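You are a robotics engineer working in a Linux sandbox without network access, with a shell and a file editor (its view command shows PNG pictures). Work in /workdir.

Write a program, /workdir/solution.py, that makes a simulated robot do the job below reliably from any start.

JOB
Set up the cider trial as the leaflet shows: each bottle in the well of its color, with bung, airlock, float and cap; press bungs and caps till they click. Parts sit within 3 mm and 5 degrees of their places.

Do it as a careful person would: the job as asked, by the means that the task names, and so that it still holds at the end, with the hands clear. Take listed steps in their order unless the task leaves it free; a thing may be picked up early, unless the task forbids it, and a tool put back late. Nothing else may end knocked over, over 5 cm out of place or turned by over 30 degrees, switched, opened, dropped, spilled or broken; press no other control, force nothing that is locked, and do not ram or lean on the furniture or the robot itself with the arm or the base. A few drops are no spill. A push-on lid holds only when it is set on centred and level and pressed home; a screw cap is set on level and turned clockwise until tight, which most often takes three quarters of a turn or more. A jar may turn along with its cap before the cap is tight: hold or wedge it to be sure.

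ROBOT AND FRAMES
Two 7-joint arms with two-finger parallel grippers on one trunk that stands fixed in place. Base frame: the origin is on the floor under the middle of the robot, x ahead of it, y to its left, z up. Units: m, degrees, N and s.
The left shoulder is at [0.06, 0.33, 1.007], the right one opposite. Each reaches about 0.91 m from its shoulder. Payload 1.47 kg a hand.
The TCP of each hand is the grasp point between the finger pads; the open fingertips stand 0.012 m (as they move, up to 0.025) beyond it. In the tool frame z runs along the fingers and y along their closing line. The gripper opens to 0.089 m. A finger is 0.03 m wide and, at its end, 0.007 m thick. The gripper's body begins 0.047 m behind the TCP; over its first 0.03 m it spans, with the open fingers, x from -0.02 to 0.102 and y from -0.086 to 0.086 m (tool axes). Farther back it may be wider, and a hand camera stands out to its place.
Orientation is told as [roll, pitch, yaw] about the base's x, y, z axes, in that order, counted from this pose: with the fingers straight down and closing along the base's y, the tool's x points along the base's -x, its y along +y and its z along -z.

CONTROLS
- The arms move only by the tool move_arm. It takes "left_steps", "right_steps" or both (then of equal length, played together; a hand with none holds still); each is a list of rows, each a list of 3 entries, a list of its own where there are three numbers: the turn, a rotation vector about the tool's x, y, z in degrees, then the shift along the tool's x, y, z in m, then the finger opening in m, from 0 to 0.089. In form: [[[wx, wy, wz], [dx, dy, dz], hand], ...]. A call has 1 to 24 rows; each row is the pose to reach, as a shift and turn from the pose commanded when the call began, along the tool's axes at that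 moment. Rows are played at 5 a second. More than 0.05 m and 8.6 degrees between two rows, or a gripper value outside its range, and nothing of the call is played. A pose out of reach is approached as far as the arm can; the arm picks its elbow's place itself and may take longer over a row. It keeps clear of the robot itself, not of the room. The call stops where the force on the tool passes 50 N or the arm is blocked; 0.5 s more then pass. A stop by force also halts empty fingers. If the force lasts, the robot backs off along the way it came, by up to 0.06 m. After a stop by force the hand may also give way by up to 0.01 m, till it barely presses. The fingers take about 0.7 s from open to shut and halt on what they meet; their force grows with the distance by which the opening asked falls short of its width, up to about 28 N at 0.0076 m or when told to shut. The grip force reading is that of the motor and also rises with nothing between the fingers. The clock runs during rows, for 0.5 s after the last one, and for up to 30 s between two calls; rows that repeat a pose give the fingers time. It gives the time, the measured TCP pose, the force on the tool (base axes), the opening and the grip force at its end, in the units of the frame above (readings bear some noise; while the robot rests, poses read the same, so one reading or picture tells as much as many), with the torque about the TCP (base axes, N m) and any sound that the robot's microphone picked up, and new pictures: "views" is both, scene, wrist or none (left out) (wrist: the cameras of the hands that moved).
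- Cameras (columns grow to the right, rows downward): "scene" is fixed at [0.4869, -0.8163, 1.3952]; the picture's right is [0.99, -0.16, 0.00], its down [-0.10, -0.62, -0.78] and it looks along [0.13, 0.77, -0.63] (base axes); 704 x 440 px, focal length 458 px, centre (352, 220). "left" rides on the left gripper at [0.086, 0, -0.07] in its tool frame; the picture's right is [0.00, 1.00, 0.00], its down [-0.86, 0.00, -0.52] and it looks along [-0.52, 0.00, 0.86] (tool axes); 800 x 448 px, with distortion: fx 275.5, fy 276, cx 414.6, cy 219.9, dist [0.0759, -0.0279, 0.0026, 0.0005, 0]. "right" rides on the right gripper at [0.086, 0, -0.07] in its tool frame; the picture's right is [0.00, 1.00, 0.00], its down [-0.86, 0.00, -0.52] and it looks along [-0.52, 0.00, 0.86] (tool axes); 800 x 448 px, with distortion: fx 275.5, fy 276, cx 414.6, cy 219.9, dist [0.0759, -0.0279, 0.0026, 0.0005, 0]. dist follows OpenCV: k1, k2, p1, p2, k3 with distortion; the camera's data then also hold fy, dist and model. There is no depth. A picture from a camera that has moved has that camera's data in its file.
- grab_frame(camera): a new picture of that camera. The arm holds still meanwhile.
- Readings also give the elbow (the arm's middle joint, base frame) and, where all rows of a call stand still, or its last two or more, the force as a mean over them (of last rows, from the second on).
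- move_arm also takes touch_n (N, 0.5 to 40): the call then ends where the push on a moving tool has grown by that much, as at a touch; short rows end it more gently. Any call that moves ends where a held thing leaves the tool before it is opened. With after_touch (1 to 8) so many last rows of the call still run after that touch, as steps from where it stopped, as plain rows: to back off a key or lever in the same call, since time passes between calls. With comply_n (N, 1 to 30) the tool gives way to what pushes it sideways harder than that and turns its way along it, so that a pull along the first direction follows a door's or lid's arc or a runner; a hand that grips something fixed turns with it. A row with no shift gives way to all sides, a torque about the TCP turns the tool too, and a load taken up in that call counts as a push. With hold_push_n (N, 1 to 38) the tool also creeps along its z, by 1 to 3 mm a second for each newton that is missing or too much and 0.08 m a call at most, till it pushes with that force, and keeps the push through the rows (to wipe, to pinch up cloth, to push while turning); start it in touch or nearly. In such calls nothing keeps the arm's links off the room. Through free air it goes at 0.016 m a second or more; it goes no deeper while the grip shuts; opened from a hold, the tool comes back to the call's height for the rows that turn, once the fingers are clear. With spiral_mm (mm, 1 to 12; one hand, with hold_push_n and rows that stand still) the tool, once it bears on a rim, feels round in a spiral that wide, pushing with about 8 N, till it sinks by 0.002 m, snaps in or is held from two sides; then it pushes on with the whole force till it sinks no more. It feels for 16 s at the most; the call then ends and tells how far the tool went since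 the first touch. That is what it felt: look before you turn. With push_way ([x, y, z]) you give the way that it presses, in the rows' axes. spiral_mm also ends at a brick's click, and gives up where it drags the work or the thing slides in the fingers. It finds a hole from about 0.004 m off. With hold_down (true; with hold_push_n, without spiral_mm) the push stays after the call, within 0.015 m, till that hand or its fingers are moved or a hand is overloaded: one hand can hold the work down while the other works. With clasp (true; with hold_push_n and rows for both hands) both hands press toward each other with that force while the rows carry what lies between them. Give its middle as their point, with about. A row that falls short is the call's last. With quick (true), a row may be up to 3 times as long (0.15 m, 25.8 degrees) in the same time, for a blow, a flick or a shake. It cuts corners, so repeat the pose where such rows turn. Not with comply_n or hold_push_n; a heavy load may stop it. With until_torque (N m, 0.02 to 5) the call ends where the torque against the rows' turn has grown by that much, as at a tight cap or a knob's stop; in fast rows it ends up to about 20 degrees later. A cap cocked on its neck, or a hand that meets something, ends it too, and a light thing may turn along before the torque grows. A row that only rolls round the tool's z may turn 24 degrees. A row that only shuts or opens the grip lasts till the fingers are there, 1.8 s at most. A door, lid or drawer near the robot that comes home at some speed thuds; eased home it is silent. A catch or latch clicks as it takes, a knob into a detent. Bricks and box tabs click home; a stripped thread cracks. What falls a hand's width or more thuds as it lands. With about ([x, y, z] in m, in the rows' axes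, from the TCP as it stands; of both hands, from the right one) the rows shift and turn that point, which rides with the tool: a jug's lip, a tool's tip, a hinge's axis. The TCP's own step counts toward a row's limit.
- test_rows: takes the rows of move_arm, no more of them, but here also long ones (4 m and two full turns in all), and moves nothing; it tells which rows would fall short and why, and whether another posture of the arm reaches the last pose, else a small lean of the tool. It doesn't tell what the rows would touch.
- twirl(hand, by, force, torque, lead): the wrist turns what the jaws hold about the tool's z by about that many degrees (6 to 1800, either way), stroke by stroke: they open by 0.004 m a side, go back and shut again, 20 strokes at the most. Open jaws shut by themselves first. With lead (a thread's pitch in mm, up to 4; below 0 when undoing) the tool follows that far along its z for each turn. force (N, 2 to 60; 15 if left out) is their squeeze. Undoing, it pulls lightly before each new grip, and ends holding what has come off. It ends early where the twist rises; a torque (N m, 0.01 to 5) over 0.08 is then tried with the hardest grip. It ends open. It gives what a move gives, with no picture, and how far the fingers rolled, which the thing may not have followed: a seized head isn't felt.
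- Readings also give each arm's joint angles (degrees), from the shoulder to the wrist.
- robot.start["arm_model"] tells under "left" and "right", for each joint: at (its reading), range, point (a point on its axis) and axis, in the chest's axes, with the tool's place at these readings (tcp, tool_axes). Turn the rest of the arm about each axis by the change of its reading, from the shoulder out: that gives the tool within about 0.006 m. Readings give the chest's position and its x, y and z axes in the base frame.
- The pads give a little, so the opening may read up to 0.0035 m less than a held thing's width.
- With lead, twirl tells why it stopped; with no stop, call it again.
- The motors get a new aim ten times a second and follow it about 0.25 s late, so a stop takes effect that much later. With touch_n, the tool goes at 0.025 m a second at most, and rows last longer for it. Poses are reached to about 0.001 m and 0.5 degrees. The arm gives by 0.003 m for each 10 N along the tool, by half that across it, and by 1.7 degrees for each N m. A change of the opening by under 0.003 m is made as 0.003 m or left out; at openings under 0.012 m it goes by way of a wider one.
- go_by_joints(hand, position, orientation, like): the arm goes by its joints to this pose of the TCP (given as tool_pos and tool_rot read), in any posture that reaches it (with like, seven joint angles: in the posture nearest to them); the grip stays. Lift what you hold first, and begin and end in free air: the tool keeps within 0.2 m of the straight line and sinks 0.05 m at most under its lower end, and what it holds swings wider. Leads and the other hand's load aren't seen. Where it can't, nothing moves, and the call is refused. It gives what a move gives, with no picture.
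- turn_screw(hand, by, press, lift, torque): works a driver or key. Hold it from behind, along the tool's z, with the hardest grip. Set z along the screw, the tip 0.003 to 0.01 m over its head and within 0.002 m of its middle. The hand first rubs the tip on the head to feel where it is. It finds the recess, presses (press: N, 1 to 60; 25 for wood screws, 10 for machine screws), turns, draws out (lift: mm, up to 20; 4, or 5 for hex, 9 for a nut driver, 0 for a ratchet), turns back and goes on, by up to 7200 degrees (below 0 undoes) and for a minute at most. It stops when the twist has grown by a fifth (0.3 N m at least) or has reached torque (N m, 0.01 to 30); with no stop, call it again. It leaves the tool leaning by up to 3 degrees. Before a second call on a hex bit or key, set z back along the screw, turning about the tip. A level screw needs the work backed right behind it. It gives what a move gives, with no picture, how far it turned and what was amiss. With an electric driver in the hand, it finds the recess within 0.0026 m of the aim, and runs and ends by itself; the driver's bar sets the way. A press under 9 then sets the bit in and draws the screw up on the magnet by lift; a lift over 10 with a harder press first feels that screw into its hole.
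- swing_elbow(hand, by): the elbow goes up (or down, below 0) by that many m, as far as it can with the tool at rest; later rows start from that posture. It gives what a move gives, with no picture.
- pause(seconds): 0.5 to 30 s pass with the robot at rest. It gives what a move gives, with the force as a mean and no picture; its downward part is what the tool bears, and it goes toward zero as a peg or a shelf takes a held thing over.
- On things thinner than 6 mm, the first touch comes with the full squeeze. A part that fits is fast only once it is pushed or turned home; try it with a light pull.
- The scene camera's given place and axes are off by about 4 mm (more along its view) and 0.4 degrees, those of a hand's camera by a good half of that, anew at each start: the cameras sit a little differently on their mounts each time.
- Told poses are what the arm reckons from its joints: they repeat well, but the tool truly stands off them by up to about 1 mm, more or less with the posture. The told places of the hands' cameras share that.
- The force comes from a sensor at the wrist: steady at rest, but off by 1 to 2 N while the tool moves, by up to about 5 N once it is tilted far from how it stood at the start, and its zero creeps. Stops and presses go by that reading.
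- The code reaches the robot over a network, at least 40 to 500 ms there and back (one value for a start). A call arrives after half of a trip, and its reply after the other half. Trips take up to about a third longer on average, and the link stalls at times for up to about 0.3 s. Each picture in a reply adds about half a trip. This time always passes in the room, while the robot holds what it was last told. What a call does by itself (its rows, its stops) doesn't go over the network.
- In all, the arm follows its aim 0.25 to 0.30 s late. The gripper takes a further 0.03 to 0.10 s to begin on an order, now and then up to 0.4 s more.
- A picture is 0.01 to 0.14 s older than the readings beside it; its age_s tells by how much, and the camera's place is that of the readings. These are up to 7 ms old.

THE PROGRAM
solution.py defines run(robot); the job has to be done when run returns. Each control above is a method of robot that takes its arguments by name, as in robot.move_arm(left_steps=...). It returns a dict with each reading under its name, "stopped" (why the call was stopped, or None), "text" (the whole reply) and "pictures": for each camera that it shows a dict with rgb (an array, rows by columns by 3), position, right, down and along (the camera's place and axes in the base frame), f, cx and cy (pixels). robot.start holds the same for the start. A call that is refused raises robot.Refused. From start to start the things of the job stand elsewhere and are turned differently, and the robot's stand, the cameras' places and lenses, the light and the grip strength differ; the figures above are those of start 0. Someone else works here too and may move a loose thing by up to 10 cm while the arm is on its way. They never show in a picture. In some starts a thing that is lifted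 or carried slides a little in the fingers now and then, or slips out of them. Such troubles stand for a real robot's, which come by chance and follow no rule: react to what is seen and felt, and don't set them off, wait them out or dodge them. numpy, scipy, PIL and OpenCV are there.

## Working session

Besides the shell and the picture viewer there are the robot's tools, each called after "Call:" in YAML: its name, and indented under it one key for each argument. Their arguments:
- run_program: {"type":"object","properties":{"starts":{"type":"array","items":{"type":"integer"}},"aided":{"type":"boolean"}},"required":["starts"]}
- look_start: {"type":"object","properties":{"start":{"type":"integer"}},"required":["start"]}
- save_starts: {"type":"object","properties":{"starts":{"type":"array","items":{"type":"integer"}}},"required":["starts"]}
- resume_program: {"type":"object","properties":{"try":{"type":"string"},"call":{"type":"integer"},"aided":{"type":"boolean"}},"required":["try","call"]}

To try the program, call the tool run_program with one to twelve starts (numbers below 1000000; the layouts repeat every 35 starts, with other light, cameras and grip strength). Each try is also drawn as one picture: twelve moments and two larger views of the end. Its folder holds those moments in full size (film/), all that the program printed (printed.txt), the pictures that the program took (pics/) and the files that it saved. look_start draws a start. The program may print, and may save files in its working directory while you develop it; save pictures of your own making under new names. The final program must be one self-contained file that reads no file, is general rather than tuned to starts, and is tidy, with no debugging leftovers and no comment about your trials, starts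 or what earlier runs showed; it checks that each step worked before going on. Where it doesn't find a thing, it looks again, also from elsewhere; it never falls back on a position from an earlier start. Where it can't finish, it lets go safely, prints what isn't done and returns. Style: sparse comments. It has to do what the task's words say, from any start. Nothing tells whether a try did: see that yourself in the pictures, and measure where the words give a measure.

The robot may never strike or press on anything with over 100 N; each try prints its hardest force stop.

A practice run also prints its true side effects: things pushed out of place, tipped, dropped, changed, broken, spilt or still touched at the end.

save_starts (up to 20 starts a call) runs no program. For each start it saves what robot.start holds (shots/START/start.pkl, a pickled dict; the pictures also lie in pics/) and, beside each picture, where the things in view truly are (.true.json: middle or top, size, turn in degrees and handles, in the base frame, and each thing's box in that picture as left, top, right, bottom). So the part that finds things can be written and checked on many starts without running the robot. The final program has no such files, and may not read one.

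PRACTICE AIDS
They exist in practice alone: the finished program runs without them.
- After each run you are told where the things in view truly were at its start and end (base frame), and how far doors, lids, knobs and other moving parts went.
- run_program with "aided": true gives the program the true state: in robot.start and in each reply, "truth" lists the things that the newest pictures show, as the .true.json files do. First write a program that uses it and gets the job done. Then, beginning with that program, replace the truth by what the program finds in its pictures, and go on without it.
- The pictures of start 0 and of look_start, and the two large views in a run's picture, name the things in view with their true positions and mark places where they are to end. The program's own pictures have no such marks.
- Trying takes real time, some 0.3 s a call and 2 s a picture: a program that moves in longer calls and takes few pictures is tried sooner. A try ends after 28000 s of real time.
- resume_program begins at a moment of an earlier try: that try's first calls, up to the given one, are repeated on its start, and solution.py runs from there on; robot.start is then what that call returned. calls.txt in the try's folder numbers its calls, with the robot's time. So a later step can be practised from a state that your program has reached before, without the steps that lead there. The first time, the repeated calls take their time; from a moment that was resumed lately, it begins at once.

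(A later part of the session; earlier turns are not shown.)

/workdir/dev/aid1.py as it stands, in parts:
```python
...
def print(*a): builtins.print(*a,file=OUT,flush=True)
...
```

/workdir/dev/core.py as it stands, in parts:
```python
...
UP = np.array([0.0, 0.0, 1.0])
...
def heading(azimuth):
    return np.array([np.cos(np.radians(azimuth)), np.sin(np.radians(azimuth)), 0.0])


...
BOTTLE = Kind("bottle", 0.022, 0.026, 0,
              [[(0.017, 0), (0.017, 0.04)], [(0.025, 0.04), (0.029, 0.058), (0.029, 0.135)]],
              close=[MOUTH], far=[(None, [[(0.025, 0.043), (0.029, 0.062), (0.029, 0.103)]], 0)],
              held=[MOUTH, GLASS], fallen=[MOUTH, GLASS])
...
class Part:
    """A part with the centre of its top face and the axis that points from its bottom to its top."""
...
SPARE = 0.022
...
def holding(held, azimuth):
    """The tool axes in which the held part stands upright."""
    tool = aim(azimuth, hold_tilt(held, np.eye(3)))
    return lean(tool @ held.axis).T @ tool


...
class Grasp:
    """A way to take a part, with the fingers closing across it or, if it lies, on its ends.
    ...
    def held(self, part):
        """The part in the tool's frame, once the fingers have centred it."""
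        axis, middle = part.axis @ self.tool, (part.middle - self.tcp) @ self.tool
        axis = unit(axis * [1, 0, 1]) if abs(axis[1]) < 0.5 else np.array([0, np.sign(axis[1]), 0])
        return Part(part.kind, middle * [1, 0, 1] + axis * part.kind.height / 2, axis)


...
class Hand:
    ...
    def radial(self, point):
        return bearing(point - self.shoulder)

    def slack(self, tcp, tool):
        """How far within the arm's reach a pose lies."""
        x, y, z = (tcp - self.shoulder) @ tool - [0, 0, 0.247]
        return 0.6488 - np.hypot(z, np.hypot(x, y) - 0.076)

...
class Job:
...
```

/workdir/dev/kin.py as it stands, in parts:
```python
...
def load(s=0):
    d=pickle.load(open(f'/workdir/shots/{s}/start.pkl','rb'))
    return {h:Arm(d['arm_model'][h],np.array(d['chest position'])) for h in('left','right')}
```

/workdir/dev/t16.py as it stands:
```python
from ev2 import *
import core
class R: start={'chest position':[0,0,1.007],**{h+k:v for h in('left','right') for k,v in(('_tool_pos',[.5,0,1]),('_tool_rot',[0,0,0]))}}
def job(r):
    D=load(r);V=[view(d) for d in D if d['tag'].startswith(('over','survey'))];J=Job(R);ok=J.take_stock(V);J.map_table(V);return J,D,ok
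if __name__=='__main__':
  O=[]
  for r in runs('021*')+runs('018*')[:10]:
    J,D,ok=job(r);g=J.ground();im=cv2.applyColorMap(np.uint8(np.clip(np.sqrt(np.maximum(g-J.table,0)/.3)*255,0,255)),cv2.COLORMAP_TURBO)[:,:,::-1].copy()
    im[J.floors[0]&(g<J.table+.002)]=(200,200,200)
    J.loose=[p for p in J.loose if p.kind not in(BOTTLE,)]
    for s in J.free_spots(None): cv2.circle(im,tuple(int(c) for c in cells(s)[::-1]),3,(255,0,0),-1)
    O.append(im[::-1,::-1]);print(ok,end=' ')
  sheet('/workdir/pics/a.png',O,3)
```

```bash
cd /workdir/dev; cat m2.py | sed -n 420,944p
```

```text
            for x, y, z in ((0.58, 0.33, 1.05), (0.66, 0.2, 1.0), (0.62, 0.05, 1.0)):
                tcp = np.array([x, y * hand.side, z])
                self.travel(hand, tcp, aim(hand.radial(tcp), 45))
                taken.append(hand.look())
            views += hand.adjust(taken, self.table)
        for y in (0.0, 0.3, -0.3, 0.15, -0.15, 0.5, -0.5, None):
            if self.take_stock(views) or y is None:
                break
            point = np.array([0.72, y, self.table])
            views.append(self.overlook(self.nearest_hand(point), point, 0.35))
        if not self.sites:
            raise Trouble("the block was not found")
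        self.map_table(views)

    def take_stock(self, views):
        """Finds the block and the parts. True if all are there."""
        block, quality = find_block(views, self.table + BLOCK_SIZE[2])
        if quality < 0.5:
            return False
        self.table, loose = block[2] - BLOCK_SIZE[2], []
        for kind in (BOTTLE, BUNG, CAP, AIRLOCK, FLOAT):
            loose += find_standing(kind, views, self.table + BOARD, loose)[:3]
        self.block, self.loose = block, loose
        self.sites = [Site(colour, None) for colour in well_tints(views, block)]
        self.move_block(block)
        bottles = [part for part in loose if part.kind is BOTTLE]
        for bottle in bottles:
            bottle.colour = label_tint(views, bottle.top, [other.top for other in bottles if other is not bottle])
        return len(loose) == 15 and all(np.linalg.norm(thing.colour) > 0.15 for thing in bottles + self.sites)

    def move_block(self, block):
        block[3] -= np.pi * round((block[3] - self.block[3]) / np.pi)
        origin, axes = block_pose(block)
        for site, mouth in zip(self.sites, origin + WELLS @ axes.T):
            for part in site.parts:
                part.top = part.top + mouth - site.mouth
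            site.mouth = mouth
        self.block = block

    def map_table(self, views):
        """Marks the bare table top, the boards under the parts, the airlocks' rack and what stands behind."""
        tops = np.array([part.top for part in self.loose] + [self.block[:3]])
        block = np.zeros(GRID.shape[:2], np.float32)
        raise_ground(block, block_corners(self.block, 0.012))
        wood = np.max([np.prod(layer(view, "wood", self.table), axis=0) for view in views], axis=0)
        bare = cv2.blur(wood, (3, 3)) > 0.5
        near = np.min([apart(GRID, part.top) for part in self.loose], axis=0, initial=1) < 0.07
        board = patches(near & ~bare & (block == 0), 0.012) > 0
        self.floors = [(bare | (block > 0)) & ~board & (GRID[..., 0] > tops[:, 0].min() - 0.05), board]
        self.fixed = np.float32(self.table + BOARD * board)
        row = [part.top for part in self.loose if part.kind is AIRLOCK]
        if len(row) > 1:
            along = unit(max((a - b for a, b in itertools.combinations(row, 2)), key=np.linalg.norm) * [1, 1, 0])
            ends = box([-0.032, 0.032], [-0.016, 0.016], [-0.055]) @ [along, np.cross(UP, along), UP]
            raise_ground(self.fixed, np.concatenate([top + ends for top in row]))
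        behind = (GRID[..., 0] > tops[:, 0].max() + 0.04) & (np.abs(GRID[..., 1]) < 0.56)
        inside = depth_inside(widen(patches(behind & ~bare & ~board & (block == 0), 0.022), 0.015))
        self.fixed = np.maximum(self.fixed, (inside > 0) * (self.table + np.minimum(0.06 + 1.7 * inside, 0.3)))

    def look_past(self, point, height):
        """A picture from above the point with the known parts left out."""
        view = self.overlook(self.nearest_hand(point), point, height)
        for part in self.known():
            for piece in part.pieces():
                view.hide(piece)
        return view

    def search(self, part):
        """Finds a part that has moved or fallen. What led nowhere before counts for less."""
        best, likeliest = 0.42, None
        for found, score in self.sightings(part):
            score -= 0.2 * any(apart(found.body, place) < 0.03 for place in self.dead_ends)
            if score > best:
                best, likeliest = score, found
            if best > 0.58:
                break
        if not likeliest:
            raise Impasse("it was not found")
        part.move(likeliest)
        self.loose.append(part)

    def sightings(self, part):
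        """Things that may be the part, as (pose, score), from close by at first and then from all over the table."""
        kind, views, tried = part.kind, [], []
        start = np.r_[np.clip(self.active.tcp[0], 0.62, 0.8), self.active.tcp[1], self.table]
        sweep = box([0.6, 0.8], np.arange(-0.6, 0.61, 0.2), [self.table])
        ground = self.ground(without=self.known())
        possible = (widen(np.uint8(self.floors[0] | self.floors[1]), 0.02) > 0) & (ground < self.table + 0.05)
        possible &= np.min([apart(GRID, hand.shoulder) for hand in self.hands], axis=0) < 0.83
        if kind in (AIRLOCK, FLOAT):
            possible &= np.abs(ground - self.block[2]) > 1e-5
        for point in [start + [0, -0.07, 0], start + [0, 0.07, 0], *sorted(sweep, key=lambda p: apart(p, start))]:
            views = views[-3:] + [self.look_past(point, 0.32)]
            if len(views) < 2:
                continue
            raised = ground + (0.05 if kind is BOTTLE else 0.013)
            places = [(part.body, part.bottom())] * (not tried)
            places += [(place, ground[cells(place)])
                       for _, place in spots(views, kind.name, min(kind.width / 2, 0.015), [raised], 4, possible)]
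            guesses = [identify(kind, views, place, [floor]) for place, floor in places
                       if all(apart(place, other) > 0.02 for other in tried)]
            for guess, score in sorted(guesses, key=lambda g: -g[1])[:2]:
                if score > 0.35 and all(apart(guess.body, other) > 0.01 for other in tried):
                    tried.append(guess.body)
                    yield self.examine(guess)

    def examine(self, guess):
        """Tells from close pictures how a part lies."""
        top = guess.summit()
        azimuth = self.nearest_hand(top).radial(top)
        views = [self.look_past(top + reach * heading(azimuth + off), 0.17)
                 for off, reach in ((180, 0.08), (75, 0.09), (-75, 0.09))]
        floors = self.table + np.array([0.002, 0.012, 0.023, 0.034])
        part, score = identify(guess.kind, views, guess.body, floors, (0, -25, 25))
        if score > 0.42 and part.kind in (FLOAT, CAP) and not standing(part):
            for end in (part, part.flipped()):
                views.append(self.look_past(end.top + 0.085 * heading(bearing(end.axis)), 0.135))
            part = measure(part, views, part.kind.fallen, 0, 0.002, 0.05)[0]
        return right_way_round(part, views), score

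    # Planning

    def grasps(self, hand, part, grounds, offsets=((0, 0),)):
        """The grasps that this hand can reach and has room for, amply or barely, best first, as (cost, grasp)."""
        radial, bottom = hand.radial(part.middle), part.bottom()
        grounds = [np.where(ground < bottom + 0.005, np.minimum(ground, bottom), ground) for ground in grounds]
        best = 60 if part.axis[2] < -0.8 else 30
        if standing(part):
            ways = itertools.product(radial + np.arange(-105, 106, 15), (30, 35, 40, 45, 20, 60))
        else:
            ways = itertools.product(bearing(part.axis) + np.arange(0, 360, 90), (30, 45, 60, 15, 0, -15, -25, -30))
        found = []
        for (azimuth, tilt), (shift, roll) in itertools.product(ways, offsets):
            for ground, spare, rise, cost in zip(grounds, (SPARE, 0.01), (0.08, 0.04), (0, 2)):
                grasp = Grasp(part, azimuth, tilt, spare, shift, roll)
                bite = grasp.bite(part) if shift or roll else np.inf
                if (bite > 0.001 and hand.reaches(grasp.tcp, grasp.tool, rise)
                        and overlap(ground, hand_points(grasp.gap), grasp.tcp, grasp.tool) < 0):
                    cost += abs(wrap(azimuth - radial)) / 60 + abs(tilt - best) / 60 + (grasp.width != part.kind.width)
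                    cost += apart(hand.shoulder, part.top) / 2 + 1.5 * hand.shuns(azimuth)
                    cost += 50 * abs(shift) + abs(roll) / 20 + 0.01 / bite
                    found.append((cost, grasp))
                    break
        return sorted(found, key=lambda f: f[0])

    def delivery(self, hand, held, site, ground):
        """The azimuth from which the hand can set what it holds into the site, or None."""
        kind = held.kind
        azimuths = hand.radial(site.mouth) + np.array([0, 15, -15, 30, -30, 45, -45, 60, -60])
        for azimuth in sorted(azimuths, key=hand.shuns):
            tool = holding(held, azimuth)
            tcp = site.seat() + (kind.height - min(kind.sink, 0.026)) * UP - tool @ held.top
            if hand.reaches(tcp, tool, 0.05) and overlap(ground, hand_points(kind.width + SPARE), tcp, tool) < 0:
                return azimuth
        return None

    def surroundings(self, part, site):
        """The ground round a part, with and without a margin, and the ground round its site."""
        return [self.ground(0.003, [part]), self.ground(0, [part])], self.ground(0.003, [part] + site.parts)

    def direct_plan(self, part, site, near, around, steepest=GENTLE):
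        """The best (cost, hand, grasp) that takes the part straight to the site, or None."""
        plans = []
        for hand in self.hands:
            for cost, grasp in self.grasps(hand, part, near):
                if (mountable(part, grasp.tool, steepest)
                        and self.delivery(hand, grasp.held(part), site, around) is not None):
                    plans.append((cost + 0.05 * (hand is not self.active), hand, grasp))
                    break
        return min(plans, key=lambda plan: plan[0], default=None)

    def free_spots(self, part):
        """Places on the table or a board, well back from the edges, where a part can be set down."""
        ground = self.ground(without=[part])
        room = np.max([depth_inside(floor & (ground < self.table + height + 0.004))
                       for floor, height in zip(self.floors, (0, BOARD))], axis=0)
        score = (room > 0.048) * (np.abs(GRID[..., 1]) < 0.5) * (1 + 10 * np.minimum(room, 0.08) - GRID[..., 0])
        return [place + ground[cells(place)] * UP for _, place in peaks(score * (GRID[..., 0] < 0.76), GRID, 0.06, 14)]

    def setting(self, held, spot, tool):
        """Where the TCP is when the held part, or else a fingertip, meets the floor at the spot."""
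        part = carried(held, np.zeros(3), tool)
        return spot - part.body * [1, 1, 0] - min(part.bottom(), fingers_lowest(tool, part.kind.width) - 0.002) * UP

    def settings(self, hand, held, spots_free, ground):
        """The ways to set down what a hand holds, as (cost, spot, tool, the pose in which it comes to rest)."""
        kind, upright = held.kind, hold_tilt(held, np.eye(3))
        ends = [0] if kind is BOTTLE else [0, 90 - kind.slope, 180]
        tilts = {np.clip(round(wrap(upright - end)), -30, 60) for end in ends} | {30}
        points = hand_points(min(max(kind.width, abs(held.axis[1]) * kind.height) + SPARE, OPEN))
        for spot, off, tilt in itertools.product(spots_free, range(-105, 106, 21), tilts):
            tool = aim(hand.radial(spot) + off, tilt)
            tcp, axis = self.setting(held, spot, tool), tool @ held.axis
            if hand.reaches(tcp, tool, 0.08) and overlap(ground, points, tcp, tool) < 0:
                rest = resting(kind, spot, axis, spot[2])
                if kind is not BOTTLE or axis[2] > 0.99:
                    cost = abs(off) / 120 + abs(tilt - 30) / 120 + angle(axis, rest.axis) / 15 + (1 - rest.axis[2]) ** 2
                    yield cost + 1.5 * hand.shuns(azimuth_of(tool)), spot, tool, rest

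    def detours(self, part, near, offsets):
        """The ways to take a part and set it down otherwise, best first, as (cost, its new pose, the move)."""
        best, spots_free = {}, self.free_spots(part)
        for hand in self.hands:
            for cost, grasp in self.grasps(hand, part, near, offsets)[:4]:
                for more, spot, tool, rest in self.settings(hand, grasp.held(part), spots_free, near[0]):
                    key, total = (*spot, *rest.axis.round(1)), cost + more + 2 * apart(spot, part.body)
                    changed = apart(spot, part.body) > 0.05 or angle(rest.axis, part.axis) > 30
                    if changed and total < best.get(key, [np.inf])[0]:
                        best[key] = (total, rest, (hand, grasp, (spot, tool)))
        return sorted(best.values(), key=lambda option: option[0])

    def plan(self, part, site):
        """(hand, grasp, None) to mount the part now, (hand, grasp, (spot, tool)) to set it down first, or None."""
        near, around = self.surroundings(part, site)
        options = []
        for steepest in (STEEP,) if part.kind is AIRLOCK else (GENTLE, STEEP):
            direct = self.direct_plan(part, site, near, around, steepest)
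            if direct:
                return direct[1], direct[2], None
            options = options or self.detours(part, near, [(0, 0)]) or self.detours(part, near, AWKWARD)
            for cost, rest, move in options:
                if cost < options[0][0] + 2.5 and self.direct_plan(rest, site, near[:1], around, steepest):
                    return move
        return options[0][2] if options else None

    # Handling

    def refine(self, part, views, allowed, axis):
        """Measures a part anew. False if it has moved by more than allowed or points away from this axis."""
        upright = part.axis[2] > 0.995
        sights, swing = (part.kind.close, 0.001) if upright else (part.kind.fallen, 0.03 if standing(part) else 0.15)
        pose, quality = measure(part, views[-1:], sights, 0.012, 0.001, swing)
        if quality < 0.5:
            raise Trouble("it is not where it was")
        if part.kind in (FLOAT, CAP) and hollowness(pose, views[-1:]) > 0:
            part.move(pose.flipped())
            return False
        moved = np.linalg.norm(np.cross(pose.middle - part.middle, unit(part.middle - views[-1].eye))) > allowed
        part.move(pose if moved else measure(pose, views, sights, 0, 0.003, swing)[0])
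        return not moved and angle(part.axis, axis) < 8

    def pick(self, hand, part, grasp):
        """Takes the part. False if it turned out to lie a little otherwise."""
        views, axis = [self.overlook(hand, part.summit())], part.axis
        if not self.refine(part, views, 0.009, axis):
            return False
        grasp = grasp.renewed(part)
        above = part.summit()[2] + 0.01 - grasp.tcp[2] - fingers_lowest(grasp.tool, grasp.width)
        hand.gap = grasp.gap
        self.travel(hand, grasp.tcp + above * UP, grasp.tool)
        for rest in (above, 0):
            views.append(hand.look())
            if not self.refine(part, views, 0.004, axis):
                return False
            grasp = grasp.renewed(part)
            path = [(grasp.tcp + above * UP, grasp.tool), (grasp.tcp, grasp.tool)]
            if rest and not hand.follow(path, 0.006, touch_n=8):
                hand.failed.append(grasp.azimuth)
                raise Trouble("a finger met something")
        grasp.tcp, grasp.tool = views[-1].tcp, views[-1].tool
        hand.set_gap(0.0)
        hand.width = float(hand.read("finger_gap"))
        if not -(0.01 if part.kind is BUNG else 0.004) < hand.width - grasp.width < 0.004:
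            hand.failed.append(grasp.azimuth)
            hand.let_go(grasp.gap)
            raise Trouble("the fingers did not close on it")
        hand.load = grasp.held(part)
        self.loose.remove(part)
        return True

    def way_out(self, point, ground):
        """The direction in which a small part gets from this point into the open soonest."""
        room = depth_inside((self.floors[0] | self.floors[1]) & (ground < self.table + BOARD + 0.004))
        ease = np.minimum(room, 0.06) * (GRID[..., 0] < 0.76)
        for _ in range(50):
            ease = np.maximum(ease, widen(ease, STEP) - 0.0005) * (room > 0.008)
        return max(map(heading, range(0, 360, 15)),
                   key=lambda way: (ease + 0.3 * room)[cells(point + np.outer([0.01, 0.02, 0.04], way))].sum())

    def drag(self, part):
        """Draws a small part that no grasp fits away from what hems it in, with the shut fingertips on its top."""
        ground, top = self.ground(without=[part]), part.summit()
        hand, way = self.nearest_hand(top), self.way_out(top, ground)
        for off in (0, 30, -30, 60, -60, 90, -90):
            pose = self.pressing(hand, top - 0.004 * way, off)
            if part.kind is not BOTTLE and pose and overlap(ground, hand_points(0.0), *pose) < -0.002:
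                self.use(hand)
                hand.gap = 0.0
                self.travel(hand, pose[0] + 0.02 * UP, pose[1])
                hand.go(pose[0] - 0.012 * UP, 0.002, touch_n=3)
                stroke = [(hand.tcp - 0.004 * UP + far * way, hand.tool) for far in (0, 0.035)]
                hand.follow(stroke, 0.002, touch_n=12)
                self.loose.remove(part)
                return hand.shift(0.03 * UP)
        self.dead_ends.append(part.body)
        raise Impasse("no hand can get at it")

    def put_down(self, hand, part, spot, tool):
        tcp = self.setting(hand.load, spot, tool)
        self.travel(hand, tcp + 0.025 * UP, tool)
        hand.go(tcp - 0.008 * UP, 0.003, touch_n=4)
        self.release(hand, part, resting(part.kind, spot, tool @ hand.load.axis, spot[2]))
        self.loose.append(part)

    def release(self, hand, part, pose):
        part.move(pose)
        hand.let_go(min(max(hand.width, part.kind.width) + SPARE, OPEN))
        hand.shift((part.summit()[2] + 0.015 - hand.tcp[2] - fingers_lowest(hand.tool, hand.gap)) * UP, 0.01)

    def sight_seat(self, site, view, sure):
        """Measures the opening that the held part is to enter. False if the block has been moved."""
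        if site.parts:
            base = site.base()
            pose, quality = measure(base, [view], base.kind.close, 0.006, 0.0005)
            if quality > 0.6:
                base.move(pose)
                return True
        else:
            block, quality = fit_block([view], self.block, 0.006, [0.003, 0.003, 0.001, 0.01])
            if quality > 0.5:
                self.move_block(block)
                return True
        before, (block, found) = site.mouth, find_block([view], self.block[2])
        if found > 0.45:
            self.move_block(block)
        if apart(site.mouth, before) > 0.004:
            return False
        if sure and quality < 0.45:
            raise Impasse("its seat is not as it was")
        return True

    def sight_load(self, hand, view):
        """Measures how the part sits in the fingers now. False if it has turned in them."""
        before = carried(hand.load, view.tcp, view.tool)
        now, quality = find_held(before, view)
        if quality < 0.56:
            if SHIFTED in self.troubles:
                return True
            raise Trouble(SHIFTED)
        turned = angle(now.axis, before.axis) > {BUNG: 9, CAP: 5}.get(now.kind, 2.5)
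        axis = (now.axis if turned else before.axis) @ view.tool * [1, now.kind is BOTTLE, 1]
        hand.load = Part(now.kind, (now.top - view.tcp) @ view.tool, unit(axis))
        return not turned

    def line_up(self, hand, site):
        """Holds the part upright just short of the site, sights both and gives the TCP at which they meet."""
        kind = hand.load.kind
        for _ in range(4):
            azimuth = self.delivery(hand, hand.load, site, self.ground(0.003, site.parts))
            if azimuth is None or not mountable(hand.load, np.eye(3), STEEP + 6):
                raise Trouble("it cannot be set in as it is held")
            tilt = hold_tilt(hand.load, np.eye(3))
            tool, back = holding(hand.load, azimuth), (0.055 + 0.002 * max(tilt - 45, 0)) * heading(azimuth)
            self.travel(hand, site.seat() + (kind.height + 0.02) * UP - back - tool @ hand.load.top, tool)
            view = hand.look()
            if self.sight_load(hand, view) & self.sight_seat(site, view, tilt < GENTLE):
                break
        return site.seat() - hand.tool @ (hand.load.top - kind.height * hand.load.axis)

    def insert(self, hand, part, site):
        kind = part.kind
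        depth, force, enough = {BOTTLE: (0.032, 14, 0.02), BUNG: (0.019, 11, 0.0045), AIRLOCK: (0.027, 5, 0.014),
                                FLOAT: (0.019, 5, 0.014), CAP: (0.011, 5, 0.003)}[kind]
        for nudge in ((0, 0), (0, 0), (0.002, 0), (-0.002, 0), (0, 0.002), (0, -0.002)):
            entry, tool = self.line_up(hand, site) + np.r_[nudge, 0], hand.tool
            free = hand.read("contact_force")
            hand.glide([(entry + 0.018 * UP, tool), (entry + 0.005 * UP, tool)], 0.012, 0.0006, touch_n=10)
            end = entry - depth * UP - 0.002 * (kind is BUNG) * heading(hand.radial(entry))
            hand.go(end, 0.002, touch_n=force)
            if (entry - hand.measured()[0])[2] < enough:
                hand.glide([(entry + 0.005 * UP, tool)], 0.008)
                if kind is not BUNG or (hand.read("contact_force") - free)[2] > -2:
                    continue
                hand.go(end, 0.002, touch_n=force)  # It is in after all: the bottle has come up with it.
            return self.release(hand, part, site.home(kind))
        raise Trouble("it does not go in")

    def seated(self, part, site):
        """Looks whether the part stands in its seat. If it is there at all, it counts as found."""
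        kind, home = part.kind, site.home(part.kind)
        hand = max(self.hands, key=lambda h: (self.pressing(h, home.top, 0) is not None, h is self.active))
        across = np.cross(UP, heading(hand.radial(home.top)))
        views = [self.overlook(hand, home.top + side * across, 0.15) for side in (-0.025, 0.025)]
        pose, quality = measure(home, views, kind.seated, 0.004, 0.004)
        rise, most = (pose.top - home.top)[2], 0.0165 if kind is BUNG else 0.005
        good = quality > 0.55 and apart(pose.top, home.top) < 0.004 and -0.005 < rise < most
        if kind is FLOAT:
            good = good and plain(pose, views)
        if good:
            part.move(pose if kind in (BUNG, CAP) else Part(kind, np.r_[pose.top[:2], home.top[2]]))
        else:
            floors = site.seat()[2] - np.array([0.024, 0.013, 0.003])
            pose, score = identify(kind, views, home.top, floors, range(-75, 76, 25))
            if score < 0.8:
                return False
            part.move(pose)
            good = kind is BUNG and pose.axis[2] > 0.99 and apart(pose.top, home.top) < 0.003
        self.loose.append(part)
        return good

    def pressing(self, hand, point, off):
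        """The pose in which the shut fingertips touch the point, or None if it is out of reach."""
        for tilt in (30, 35, 40, 45):
            tool = aim(hand.radial(point) + off, tilt)
            tcp = point - tool @ PRESSING_EDGE
            if hand.reaches(tcp, tool, 0.05):
                return tcp, tool
        return None

    def press(self, part, site):
        """Presses a bung or cap home, from other sides too if need be. True once it has clicked."""
        hand = self.active
        for off, ahead in ((0, 0), (60, 0), (-60, 0), (0, 0.005), (0, -0.005)):
            pose = self.pressing(hand, part.top + ahead * heading(hand.radial(part.top)), off)
            if pose:
                hand.gap = 0.0
                self.travel(hand, pose[0] + 0.025 * UP, pose[1])
                hand.glide([(pose[0] + 0.003 * UP, pose[1])], 0.015, 0.001)
                hand.push(24 if part.kind is BUNG else 8)
                hand.glide([(pose[0] + 0.015 * UP, pose[1])], 0.01)
                if hand.clicked:
                    part.move(site.home(part.kind))
                    if part.kind is BUNG:
                        hand.even_out(part.top)
                    return True
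        return False

    def lower(self, hand):
        """Lowers what the hand holds till it touches, and lets go."""
        with contextlib.suppress(Trouble):
            hand.go(np.r_[hand.tcp[:2], self.table], 0.005, touch_n=4)
        hand.let_go(min(hand.width + SPARE, OPEN))
        hand.go(hand.tcp + 0.08 * UP)
        hand.sync()

    def recover(self, part):
        """Leaves the hand empty and clear after trouble."""
        hand = self.active
        hand.go(hand.tcp + 0.04 * UP)
        hand.sync()
        if hand.load:
            ways = list(self.settings(hand, hand.load, self.free_spots(part), self.ground(0.003)))
            if not ways or self.troubles[-2:] == [STUCK, STUCK]:
                return self.lower(hand)
            _, spot, tool, _ = min(ways, key=lambda way: way[0] + 2 * apart(way[1], hand.tcp)
                                   + abs(azimuth_of(way[2]) - azimuth_of(hand.tool)) / 120)
            self.put_down(hand, part, spot, tool)

    def mount(self, part, site):
        """Sets one part into a site, whatever happens to it on the way."""
        self.troubles, trouble = [], None
        for hand in self.hands:
            hand.clicked, hand.failed = False, []
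        for _ in range(16):
            try:
                if trouble:
                    self.loose = [other for other in self.loose if other is not part]
                    self.recover(part)
                    trouble = None
                if part not in self.loose and apart(self.active.tcp, site.mouth) < 0.09 and self.seated(part, site):
                    if part.kind not in (BUNG, CAP) or self.press(part, site):
                        self.loose.remove(part)
                        return site.parts.append(part)
                if part not in self.loose:
                    self.search(part)
                plan = self.plan(part, site)
                if not plan:
                    self.drag(part)
                    continue
                hand, grasp, stop = plan
                if not self.pick(hand, part, grasp):
                    continue
                if stop:
                    self.put_down(hand, part, *stop)
                else:
                    self.insert(hand, part, site)
            except Trouble as error:
                trouble = str(error)
                print(f"The {part.kind.name}: {trouble}.")
                self.troubles.append(trouble)
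                if self.troubles.count(trouble) >= (2 if isinstance(error, Impasse) else 4):
                    break
        self.recover(part)

    def choose(self, kind, site):
        """The part for this site: the bottle of its colour, or else the one that is easiest to bring."""
        parts = [part for part in self.loose if part.kind is kind]
        if kind is BOTTLE:
            sites = [site] + [other for other in self.sites if other is not site and not other.parts]
            parts += [Part(kind, site.mouth) for _ in sites[len(parts):]]
            return max(itertools.permutations(parts), key=lambda order: sum(
                unit(part.colour + 1e-9) @ unit(other.colour) for part, other in zip(order, sites)))[0]

        def cost(part):
            plan = self.direct_plan(part, site, *self.surroundings(part, site))
            return (plan[0] if plan else 10) + part.top[0]

        return min(parts, key=cost, default=Part(kind, site.mouth))

    def work(self):
        self.survey()
        for level, kind in 2 * list(enumerate(KINDS)):
            supply = np.mean([part.top for part in self.loose if part.kind is kind] or [self.block[:3]], axis=0)
            for site in 2 * sorted(self.sites, key=lambda site: -apart(site.mouth, supply)):
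                if len(site.parts) == level:
                    self.mount(self.choose(kind, site), site)
            if sum(part.kind is BOTTLE for part in self.known()) < 3:
                raise Trouble("a bottle is lost and may lie in the way")

    def finish(self):
        if self.active.load:
            self.lower(self.active)
        self.park(self.active)


def run(robot):
    job = Job(robot)
    for step in (job.work, job.finish):
        try:
            step()
        except Trouble as trouble:
            print(f"Stopped, as {trouble}.")
    for number, count in enumerate([len(site.parts) for site in job.sites] or [0, 0, 0], 1):
        if count < len(KINDS):
            print(f"Not done in well {number}: {', '.join(kind.name for kind in KINDS[count:])}.")
```

```bash
cd /workdir; ls runs | tail -20; ls runs/042_start309 | head; cat runs/042_start309/printed.txt | head -30; grep -n "colour" dev/v2.py | head -30; sed -n 1,80p dev/t51.py; ls /tmp/job_* 2>/dev/null | head
```

```text
040_start62
040_start63
040_start64
041_start63
041_start64
041_start65
041_start67
042_start300
042_start301
042_start302
042_start303
042_start304
042_start305
042_start306
042_start307
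042_start308
042_start309
042_start310
042_start311
043_start302
calls.txt
film
film.png
pics
printed.txt
solution.py
The bottle: it cannot be set in as it is held.
The bottle: it cannot be set in as it is held.
The bottle: it cannot be set in as it is held.
The cap: it is not where it was.
1:"""Sets up the cider trial: a bottle in the well of its colour, then bung, airlock, float and cap.
125:        """The picture as one mix of its colours, or all three where mix is None."""
177:    """Edge strength across an outline: a fall outward in a plain image, any change in a colour one."""
282:    axis when it lies. A sight names a mix of colours, the pieces whose edges show in it, and whether these
320:        self.kind, self.top, self.axis, self.colour = kind, np.array(top), axis, np.zeros(2)
430:    """Likely places of round things of a colour, best first, as (score, place)."""
433:        colour, seen = layer(view, what, z)
434:        (core, near), (wide, far) = ([cv2.filter2D(a, -1, disc(r)) for a in (colour * seen, seen)]
443:    """Likely places of level circles of any colour, best first, as (score, place)."""
506:    grey = sum(colour * seen for colour, seen in layers) / (sum(seen for _, seen in layers) + 0.01)
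522:def tint(colours):
523:    """The hue that the more vivid of these colours share, as a vector whose length tells how vivid they are."""
524:    share = colours / (colours.max(1, keepdims=True) + 10)
530:def colours_at(view, points):
536:    """The colour of the strip beside each well; the strips lie along one edge of the block."""
541:        sides.append([tint(np.concatenate([colours_at(view, origin + (well + strip) @ axes.T) for view in views]))
547:    """The colour of a bottle's label, from the pictures that show it from the side."""
548:    colours = [np.zeros((0, 3))]
559:            colours.append(colours_at(view, band[clear]))
560:    return tint(np.concatenate(colours))
from t18 import *
import sys,time,collections
from multiprocessing import Pool
def scene(r,lv,k):
    rng=np.random.default_rng(k*7+lv);J=fresh(r,lv);kind=KINDS[lv];site=J.sites[rng.integers(3)]
    part=[p for p in J.loose if p.kind is kind][rng.integers(3)];J.loose.remove(part);g=J.ground()
    def put(place,ax):
        floor=g[cells(place)];p=resting(kind,place,ax,floor);P=p.points()
        return p if floor<J.table+.01 and place[0]>.54 and (g[cells(P)]-P[:,2]).max()<.0005 else None
    while 1:
        place=part.top+rng.uniform(0,.7)*(site.mouth-part.top)+rng.normal(0,.02,3)
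        mode=rng.choice(list({1:'LLIU',2:'L',3:'LLLI',4:'IIUU'}[lv]));a=rng.uniform(0,360);ax={'L':heading(a),'I':-UP,'U':UP}[mode]
        p=put(place,ax)
        if not p: continue
        way=heading(a+90);hit=False
        for _ in range(int(rng.uniform(0,60))):
            q=put(place+.002*way,ax)
            if not q: hit=True;break
            p,place=q,place+.002*way
        break
    part.move(p);J.loose.append(part);return J,part,site,mode+'h'*hit
def trial(a):
    J,part,site,mode=scene(*a);kind=part.kind;p=Part(kind,part.top,part.axis);t0=time.time();log=[]
    for n in range(6):
        try: h,gr,stop=J.plan(part,site)
        except Trouble: return kind.name,mode,'nohand%d'%n,time.time()-t0,a,p.middle,p.axis,log
        log.append('%s%d'%(h.name[0],gr.tilt))
        if not stop: return kind.name,mode,n,time.time()-t0,a,p.middle,p.axis,log
        ax=stop[1]@gr.held(part).axis;part.move(resting(kind,stop[0],ax,stop[0][2]));log.append('%s%.0f'%(stop[0][:2],angle(ax,UP)))
    return kind.name,mode,'loop',time.time()-t0,a,p.middle,p.axis,log
if __name__=='__main__':
    RR=runs('023*')+runs('022*')
    for r in RR: fresh(r,0)
    jobs=pickle.load(open('/tmp/bad.pkl','rb')) if sys.argv[1]=='bad' else [(RR[k%len(RR)],lv,k) for lv in(1,2,3,4) for k in range(int(sys.argv[1]))]
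    with Pool(2) as P: out=P.map(trial,jobs,1)
    C=collections.defaultdict(collections.Counter)
    for o in out: C[o[0],str(o[1])][o[2]]+=1
    for k,c in sorted(C.items()): print(k,dict(c))
    print('max time',max(o[3] for o in out));bad=[o for o in out if isinstance(o[2],str)];print(len(bad),'of',len(out))
    if sys.argv[1]!='bad': pickle.dump([o[4] for o in bad],open('/tmp/bad.pkl','wb'))
    for o in bad[:20]: print(*o[:3],o[4][2],*o[5:7],*o[7])
/tmp/job_022_start1.pkl
/tmp/job_022_start22.pkl
/tmp/job_022_start3.pkl
/tmp/job_022_start5.pkl
/tmp/job_023_start11.pkl
/tmp/job_023_start13.pkl
/tmp/job_023_start15.pkl
/tmp/job_023_start2.pkl
/tmp/job_023_start4.pkl
/tmp/job_023_start6.pkl
```

```bash
cd /workdir; sed -n 1,200p dev/v2.py
```

```text
"""Sets up the cider trial: a bottle in the well of its colour, then bung, airlock, float and cap.

Parts are found by fitting their outlines to the hand cameras' pictures. Each one is sighted again in the
fingers, set in by touch and checked in its seat; one that has moved or fallen is searched for and taken anew.
"""

import contextlib
import functools
import itertools

import cv2
import numpy as np
from scipy.spatial.transform import Rotation

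UP = np.array([0.0, 0.0, 1.0])
FLIP = np.diag([-1.0, 1.0, -1.0])
BLUR = 0.3
RING = 48


def unit(v):
    return v / np.linalg.norm(v, axis=-1, keepdims=True)


def turn(vector):
    return Rotation.from_rotvec(vector).as_matrix()


def heading(azimuth):
    return np.array([np.cos(np.radians(azimuth)), np.sin(np.radians(azimuth)), 0.0])


def bearing(vector):
    return np.degrees(np.arctan2(vector[1], vector[0]))


def wrap(degrees):
    return (degrees + 180) % 360 - 180


def angle(a, b):
    return np.degrees(np.arccos(np.clip(a @ b, -1, 1)))


def apart(a, b):
    return np.linalg.norm((a - b)[..., :2], axis=-1)


def lean(axis):
    """The shortest turn that takes the vertical to this axis."""
    return turn(unit(np.cross(UP, axis) + [1e-9, 0, 0]) * np.radians(angle(UP, axis)))


def aim(azimuth, tilt):
    """Tool axes with the fingers leaning toward the azimuth and the camera on that side."""
    out, t = heading(azimuth), np.radians(tilt)
    z = out * np.sin(t) - UP * np.cos(t)
    x = out * np.cos(t) + UP * np.sin(t)
    return np.column_stack([x, np.cross(z, x), z])


def fingertip(gap):
    return 0.055 * np.cos(np.arcsin((gap / 2 - 0.009) / 0.055)) - 0.030


def box(xs, ys, zs):
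    return np.array(list(itertools.product(xs, ys, zs)))


def sample(image, uv):
    flat = np.float32(uv).reshape(-1, 2)
    rows = len(flat) // 1024 + 1
    grid = np.resize(flat, (rows, 1024, 2))
    out = cv2.remap(image, grid, None, cv2.INTER_LINEAR, borderMode=cv2.BORDER_REPLICATE)
    return out.reshape(rows * 1024, -1)[:len(flat)].reshape(uv.shape[:-1] + image.shape[2:])


class View:
    """A hand camera's picture, with the camera's pose corrected for its mount."""

    def __init__(self, picture, tcp, tool, gap, mount, gains):
        self.lens = picture
        self.tcp, self.tool, self.gap = tcp, tool, gap
        self.told = np.array([picture["right"], picture["down"], picture["along"]], float)
        self.place(mount)
        self.rgb = cv2.GaussianBlur(np.float32(picture["rgb"]), (0, 0), 0.7) * np.float32(gains)
        self.cache = {}
        self.open = np.zeros(self.rgb.shape[:2], np.float32)
        self.open[3:-40, 3:-3] = 1
        tip, inner = fingertip(gap), gap / 2 - 0.0005
        for side, (outer, near, far) in itertools.product((-1, 1), FINGER_PARTS):
            corners = box([-0.017, 0.017], [side * inner, side * (inner + outer)], [tip - near, tip - far])
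            self.hide(tcp + corners @ tool.T)

    def place(self, mount):
        self.eye = np.array(self.lens["position"]) + mount[:3] @ self.told
        self.axes = turn(mount[3:]) @ self.told

    def project(self, points):
        q = (points - self.eye) @ self.axes.T
        depth = np.maximum(q[..., 2], 0.01)
        x, y = np.clip(q[..., 0] / depth, -1.7, 1.7), np.clip(q[..., 1] / depth, -1.2, 1.2)
        k1, k2, p1, p2, k3 = self.lens["dist"]
        r = x * x + y * y
        g = 1 + r * (k1 + r * (k2 + r * k3))
        u = x * g + 2 * p1 * x * y + p2 * (r + 2 * x * x)
        v = y * g + 2 * p2 * x * y + p1 * (r + 2 * y * y)
        return np.stack([self.lens["f"] * u + self.lens["cx"], self.lens["fy"] * v + self.lens["cy"]], -1) - 0.5

    def hide(self, points):
        """Leaves the convex body with these corners out of the picture."""
        cv2.fillConvexPoly(self.open, cv2.convexHull(np.int32(self.project(points).round())), 0)

    def inside(self, uv):
        return sample(self.open, uv) > 0.9

    def shows(self, what):
        """How much each pixel looks like the named thing, from 0 to 1."""
        if what not in self.cache:
            red, green, blue = np.moveaxis(np.log(self.rgb + 6), 2, 0)
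            self.cache[what] = np.float32(LOOKS[what](red - green, blue - green, self.rgb.max(2)))
        return self.cache[what]

    def edges(self, mix):
        """The picture as one mix of its colours, or all three where mix is None."""
        if mix not in self.cache:
            root = np.sqrt(self.rgb + 10) / 6
            self.cache[mix] = root if mix is None else root @ np.float32(mix)
        return self.cache[mix]


def ramp(value, low, high):
    return np.clip((value - low) / (high - low), 0, 1)


LOOKS = {
    "finger": lambda r, b, v: ramp(v, 170, 30),
    "bung": lambda r, b, v: ramp(r, 0.3, 0.55) * ramp(r, 1.6, 1.25) * ramp(b, -0.5, -0.9) * ramp(v, 50, 100),
    "cap": lambda r, b, v: ramp(b - r, 0.4, 1.1) * ramp(b, 0.1, 0.35),
    "float": lambda r, b, v: ramp(np.hypot(r, b), 0.35, 0.15) * ramp(v, 100, 180),
    "airlock": lambda r, b, v: ramp(b - r, -0.45, -0.05) * ramp(b - r, 0.8, 0.5) * ramp(v, 80, 125),
    "bottle": lambda r, b, v: ramp(np.maximum(-b, np.abs(r)), 0.7, 1.1) * ramp(b, 0.2, 0.0),
    "wood": lambda r, b, v: ramp(np.hypot(r - 0.22, b + 0.42), 0.27, 0.17) * ramp(v, 70, 100),
    "block": lambda r, b, v: ramp(np.hypot(r + 0.05, b), 0.35, 0.18) * ramp(v, 70, 105),
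}
FINGER_PARTS = ((0.009, -0.001, 0.018), (0.012, 0.012, 0.04), (0.04, 0.04, 0.07))


def rings(*circles):
    """Points on circles about the z axis, each given by its radius and its depth below the top."""
    a = np.linspace(0, 2 * np.pi, RING, endpoint=False)
    return np.concatenate([np.c_[r * np.cos(a), r * np.sin(a), -depth + 0 * a] for r, depth in circles])


def outline(pieces, locate, solid):
    """Model points along the outlines of convex pieces, with their outward normals in the picture."""
    found, hulls = [], []
    for points in pieces:
        uv = locate(points)
        order = cv2.convexHull(np.float32(uv), returnPoints=False).ravel()
        order = np.r_[order, order[0]]
        steps = np.diff(uv[order], axis=0)
        along = np.r_[0, np.cumsum(np.linalg.norm(steps, axis=1))]
        at = np.linspace(0, along[-1], int(np.clip(along[-1] / 2.5, 24, 160)), endpoint=False)
        normals = unit(steps[:, ::-1] * [1, -1] + 1e-12)
        hulls.append((uv[order[:-1]], normals))
        found.append((np.stack([np.interp(at, along, c) for c in points[order].T], 1),
                      normals[np.searchsorted(along[1:-1], at, "right")]))
    for i, j in itertools.permutations(range(len(pieces) * abs(solid)), 2):
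        corners, normals = hulls[j]
        clear = ((locate(found[i][0])[:, None] - corners) * normals).sum(2).max(1) * solid > 0
        found[i] = (found[i][0][clear], found[i][1][clear])
    return np.concatenate([f[0] for f in found]), np.concatenate([f[1] for f in found])


def edge_profiles(image, uv, normals, reach):
    """Edge strength across an outline: a fall outward in a plain image, any change in a colour one."""
    offsets = np.arange(-reach - 1, reach + 1.1, 0.5)
    across = uv[:, None] + offsets[:, None] * normals[:, None]
    side = (normals[:, ::-1] * [1, -1])[:, None]
    values = sum(sample(image, across + k * side) for k in (-1, 0, 1)) / 3
    fall = values[:, :-4] - values[:, 4:]
    return np.linalg.norm(fall, axis=2) if fall.ndim == 3 else np.maximum(fall, 0)


def fit(sights, x, spread, search=0.0):
    """Moves a model onto the edges in several pictures.

    A sight is (image, trace, locate): trace(x) gives outline points and normals, locate(x, points) their
    pixels. The first two parameters are also searched that far. Returns x and the share of outline on an edge.
    """
    start, x, spread = np.array(x, float), np.array(x, float), np.array(spread, float)
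    swell = np.zeros(len(sights))
    for width in ([None] if search else []) + [2.5, 1.5, 1.0, 1.0]:
        slopes, parts = [], []
        for k, (image, trace, locate) in enumerate(sights):
            points, normals = trace(x)
            if len(points):
                uv = locate(x, points)
                moved = [locate(x + step, points) - uv for step in np.diag(spread) * 0.01]
```

```bash
cd /workdir; ls shots | head -50; ls shots/29 shots/29/pics 2>/dev/null; cat dev/t18.py; sed -n 1,60p runs/042_start309/calls.txt | cut -c1-160
```

```text
0
1
10
11
12
13
14
15
16
17
18
19
2
20
21
22
23
24
25
26
27
28
29
3
30
31
32
33
34
4
5
6
7
8
9
shots/29:
pics
start.pkl

shots/29/pics:
000_left.json
000_left.png
000_left.true.json
000_right.json
000_right.png
000_right.true.json
000_scene.json
000_scene.png
000_scene.true.json
from t16 import *
import copy
def stage(J,level):
    """all sites filled up to level (count of parts)"""
    for k,kind in enumerate(KINDS[:level]):
        J.loose=[p for p in J.loose if p.kind is not kind]
        for s in J.sites: s.parts.append(s.home(kind))
    return J
_J={}
def fresh(r,level):
    if r not in _J:
        fn='/tmp/job_%s.pkl'%os.path.basename(r)
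        if not os.path.exists(fn):
            J,D,ok=job(r);pickle.dump(dict(block=J.block,table=J.table,fixed=J.fixed,floors=J.floors,loose=[(p.kind.name,p.top) for p in J.loose],mouths=[s.mouth for s in J.sites]),open(fn,'wb'))
        _J[r]=pickle.load(open(fn,'rb'))
    d=_J[r];J=Job(R);J.block,J.table,J.fixed,J.floors=d['block'],d['table'],d['fixed'],d['floors']
    J.loose=[Part(KD[k],t) for k,t in d['loose']];J.sites=[Site(None,m) for m in d['mouths']]
    return stage(J,level)
if __name__=='__main__':
  r=runs('023_start6')[0]
  for kind,lv in((FLOAT,3),(CAP,4),(AIRLOCK,2),(BUNG,1)):
    J=fresh(r,lv);site=J.sites[1];near=J.ground(.003);around=J.ground(.003,site.parts)
    for hand in J.hands:
        s=''
        for yaw in range(0,360,30):
            p=resting(kind,np.array([.6,-.1]),heading(yaw),J.table)
            G=[g for c,g in J.grasps(hand,p,near) if mountable(p,g.tool)]
            s+=' %d:%s'%(yaw,','.join('%d%s'%(g.tilt,'+' if J.delivery(hand,g.held(p),site,around) is not None else '-') for g in G))
        print(kind.name,hand.name,s)
    p=resting(kind,np.array([.6,-.1]),heading(60),J.table)
    for t in(-30,-25,-15):
        g=Grasp(p,60,t);P=g.tcp+hand_points(g.gap)@g.tool.T;i=P[:,2].argmin();print('   ',t,g.tcp,'lowest',P[i,2]-J.table,hand_points(g.gap)[i],hold_tilt(p,g.tool))
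    p=resting(kind,np.array([.6,-.1]),-UP,J.table)
    for t in(45,60,65):
        g=Grasp(p,30,t);P=g.tcp+hand_points(g.gap)@g.tool.T;i=P[:,2].argmin();print('   inv',t,g.tcp,'lowest',P[i,2]-J.table,hand_points(g.gap)[i])
1 3.6 s go_by_joints
2 7.9 s go_by_joints
3 10.4 s move_arm
4 13.3 s move_arm
5 13.7 s grab_frame
6 17.2 s move_arm
7 17.6 s grab_frame
8 21.1 s move_arm
9 21.4 s grab_frame
10 27.1 s move_arm
11 30.2 s move_arm
12 30.6 s grab_frame
13 34.1 s move_arm
14 34.4 s grab_frame
15 37.9 s move_arm
16 38.3 s grab_frame
17 46.9 s move_arm
18 47.3 s grab_frame
19 49.4 s move_arm
20 49.7 s grab_frame
21 52.5 s move_arm
22 52.9 s grab_frame
23 55.0 s move_arm
24 56.9 s move_arm
25 58.9 s move_arm
26 62.0 s move_arm
27 63.9 s move_arm
28 66.0 s move_arm
29 68.0 s move_arm
30 68.4 s grab_frame
31 70.8 s move_arm
32 71.2 s grab_frame
33 74.0 s move_arm
34 74.4 s grab_frame
35 76.5 s move_arm
36 78.4 s move_arm
37 80.0 s move_arm
38 83.1 s move_arm
39 85.0 s move_arm
40 87.1 s move_arm
41 89.1 s move_arm
42 89.5 s grab_frame
43 91.6 s move_arm
44 92.0 s grab_frame
45 94.8 s move_arm
46 95.2 s grab_frame
47 97.3 s move_arm
48 99.2 s move_arm
49 100.8 s move_arm
50 103.8 s move_arm
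51 105.5 s move_arm
52 107.6 s move_arm
53 109.7 s move_arm
54 110.0 s grab_frame
55 112.1 s move_arm
56 112.5 s grab_frame
57 115.2 s move_arm
58 115.6 s grab_frame
59 117.7 s move_arm
60 123.4 s move_arm
```

```bash
cd /workdir/dev; python3 - <<'E'
import json
d=json.load(open('../shots/29/pics/000_scene.true.json'))
for t in (d if isinstance(d,list) else d.get('things',d)):
    s=json.dumps(t)
    if 'block' in s or 'bottle' in s or 'well' in s: print(s[:260])
E
sed -n 1,40p t16.py; ls /tmp/job_*|wc -l; cat build.sh; ls ../runs/042_start309/pics | head -40 | tr '\n' ' '
```

```text
{"name": "soapstone block", "centre": [0.73, -0.072, 0.757], "size": [0.27, 0.09, 0.035], "yaw": -101.0, "tilt": 0, "foot_top_z": [0.74, 0.775], "box": [381, 183, 426, 281]}
{"name": "red label bottle", "centre": [0.7, 0.355, 0.815], "size": [0.058, 0.058, 0.135], "yaw": -94.0, "tilt": 0, "foot_top_z": [0.748, 0.883], "box": [361, 84, 382, 132]}
{"name": "yellow label bottle", "centre": [0.79, 0.349, 0.815], "size": [0.058, 0.058, 0.135], "yaw": -94.0, "tilt": 0, "foot_top_z": [0.748, 0.883], "box": [391, 85, 413, 133]}
{"name": "green label bottle", "centre": [0.61, 0.362, 0.815], "size": [0.058, 0.058, 0.135], "yaw": -94.0, "tilt": 0, "foot_top_z": [0.748, 0.883], "box": [330, 85, 350, 133]}
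from ev2 import *
import core
class R: start={'chest position':[0,0,1.007],**{h+k:v for h in('left','right') for k,v in(('_tool_pos',[.5,0,1]),('_tool_rot',[0,0,0]))}}
def job(r):
    D=load(r);V=[view(d) for d in D if d['tag'].startswith(('over','survey'))];J=Job(R);ok=J.take_stock(V);J.map_table(V);return J,D,ok
if __name__=='__main__':
  O=[]
  for r in runs('021*')+runs('018*')[:10]:
    J,D,ok=job(r);g=J.ground();im=cv2.applyColorMap(np.uint8(np.clip(np.sqrt(np.maximum(g-J.table,0)/.3)*255,0,255)),cv2.COLORMAP_TURBO)[:,:,::-1].copy()
    im[J.floors[0]&(g<J.table+.002)]=(200,200,200)
    J.loose=[p for p in J.loose if p.kind not in(BOTTLE,)]
    for s in J.free_spots(None): cv2.circle(im,tuple(int(c) for c in cells(s)[::-1]),3,(255,0,0),-1)
    O.append(im[::-1,::-1]);print(ok,end=' ')
  sheet('/workdir/pics/a.png',O,3)
17
#!/bin/bash
# build.sh [dev [hook.py]] -> /workdir/solution.py
cd /workdir/dev
cat v2.py v3.py m2.py > core.py
if [ "$1" = dev ]; then cat core.py wrap.py $2 > ../solution.py; else cp core.py ../solution.py; fi
python -m pyflakes ../solution.py 2>/dev/null; python -c "import ast;ast.parse(open('/workdir/solution.py').read())"
000_left.json 000_left.png 000_right.json 000_right.png 000_scene.json 000_scene.png 007_right.json 007_right.png 009_right.json 009_right.png 012_right.json 012_right.png 016_left.json 016_left.png 019_left.json 019_left.png 021_left.json 021_left.png 024_left.json 024_left.png 026_left.json 026_left.png 029_left.json 029_left.png 039_left.json 039_left.png 041_left.json 041_left.png 044_left.json 044_left.png 055_left.json 055_left.png 057_left.json 057_left.png 060_left.json 060_left.png 070_left.json 070_left.png 072_left.json 072_left.png 
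```

```bash
cd /workdir/dev; cat > t60.py <<'E'
from core import *
import pickle
st=pickle.load(open('../shots/29/start.pkl','rb'))
class R: start=st
J=Job(R);h=J.hands[0];print(h.shoulder)
mouth=np.array([0.73,-0.072,0.775])+.085*heading(-101)
part=Part(BOTTLE,[.61,.362,.883])
for tilt in(30,35,40,45,60):
    g=Grasp(part,h.radial(part.top),tilt,SPARE);held=g.held(part);tool=holding(held,h.radial(mouth))
    tcp=mouth+(BOTTLE.height-min(BOTTLE.sink,.026))*UP-tool@held.top
    print(tilt,h.slack(tcp,tool),h.slack(tcp+.05*UP,tool))
E
python3 t60.py
```

```text
[0.0601 0.3299 1.0072]
30 0.023302739785785342 0.01659587377229743
35 0.04076549970177934 0.03526910562434371
40 0.05632935526341498 0.05224986700097145
45 0.06968434990053296 0.06722151984607216
60 0.09373779868927867 0.0971098279533148
```

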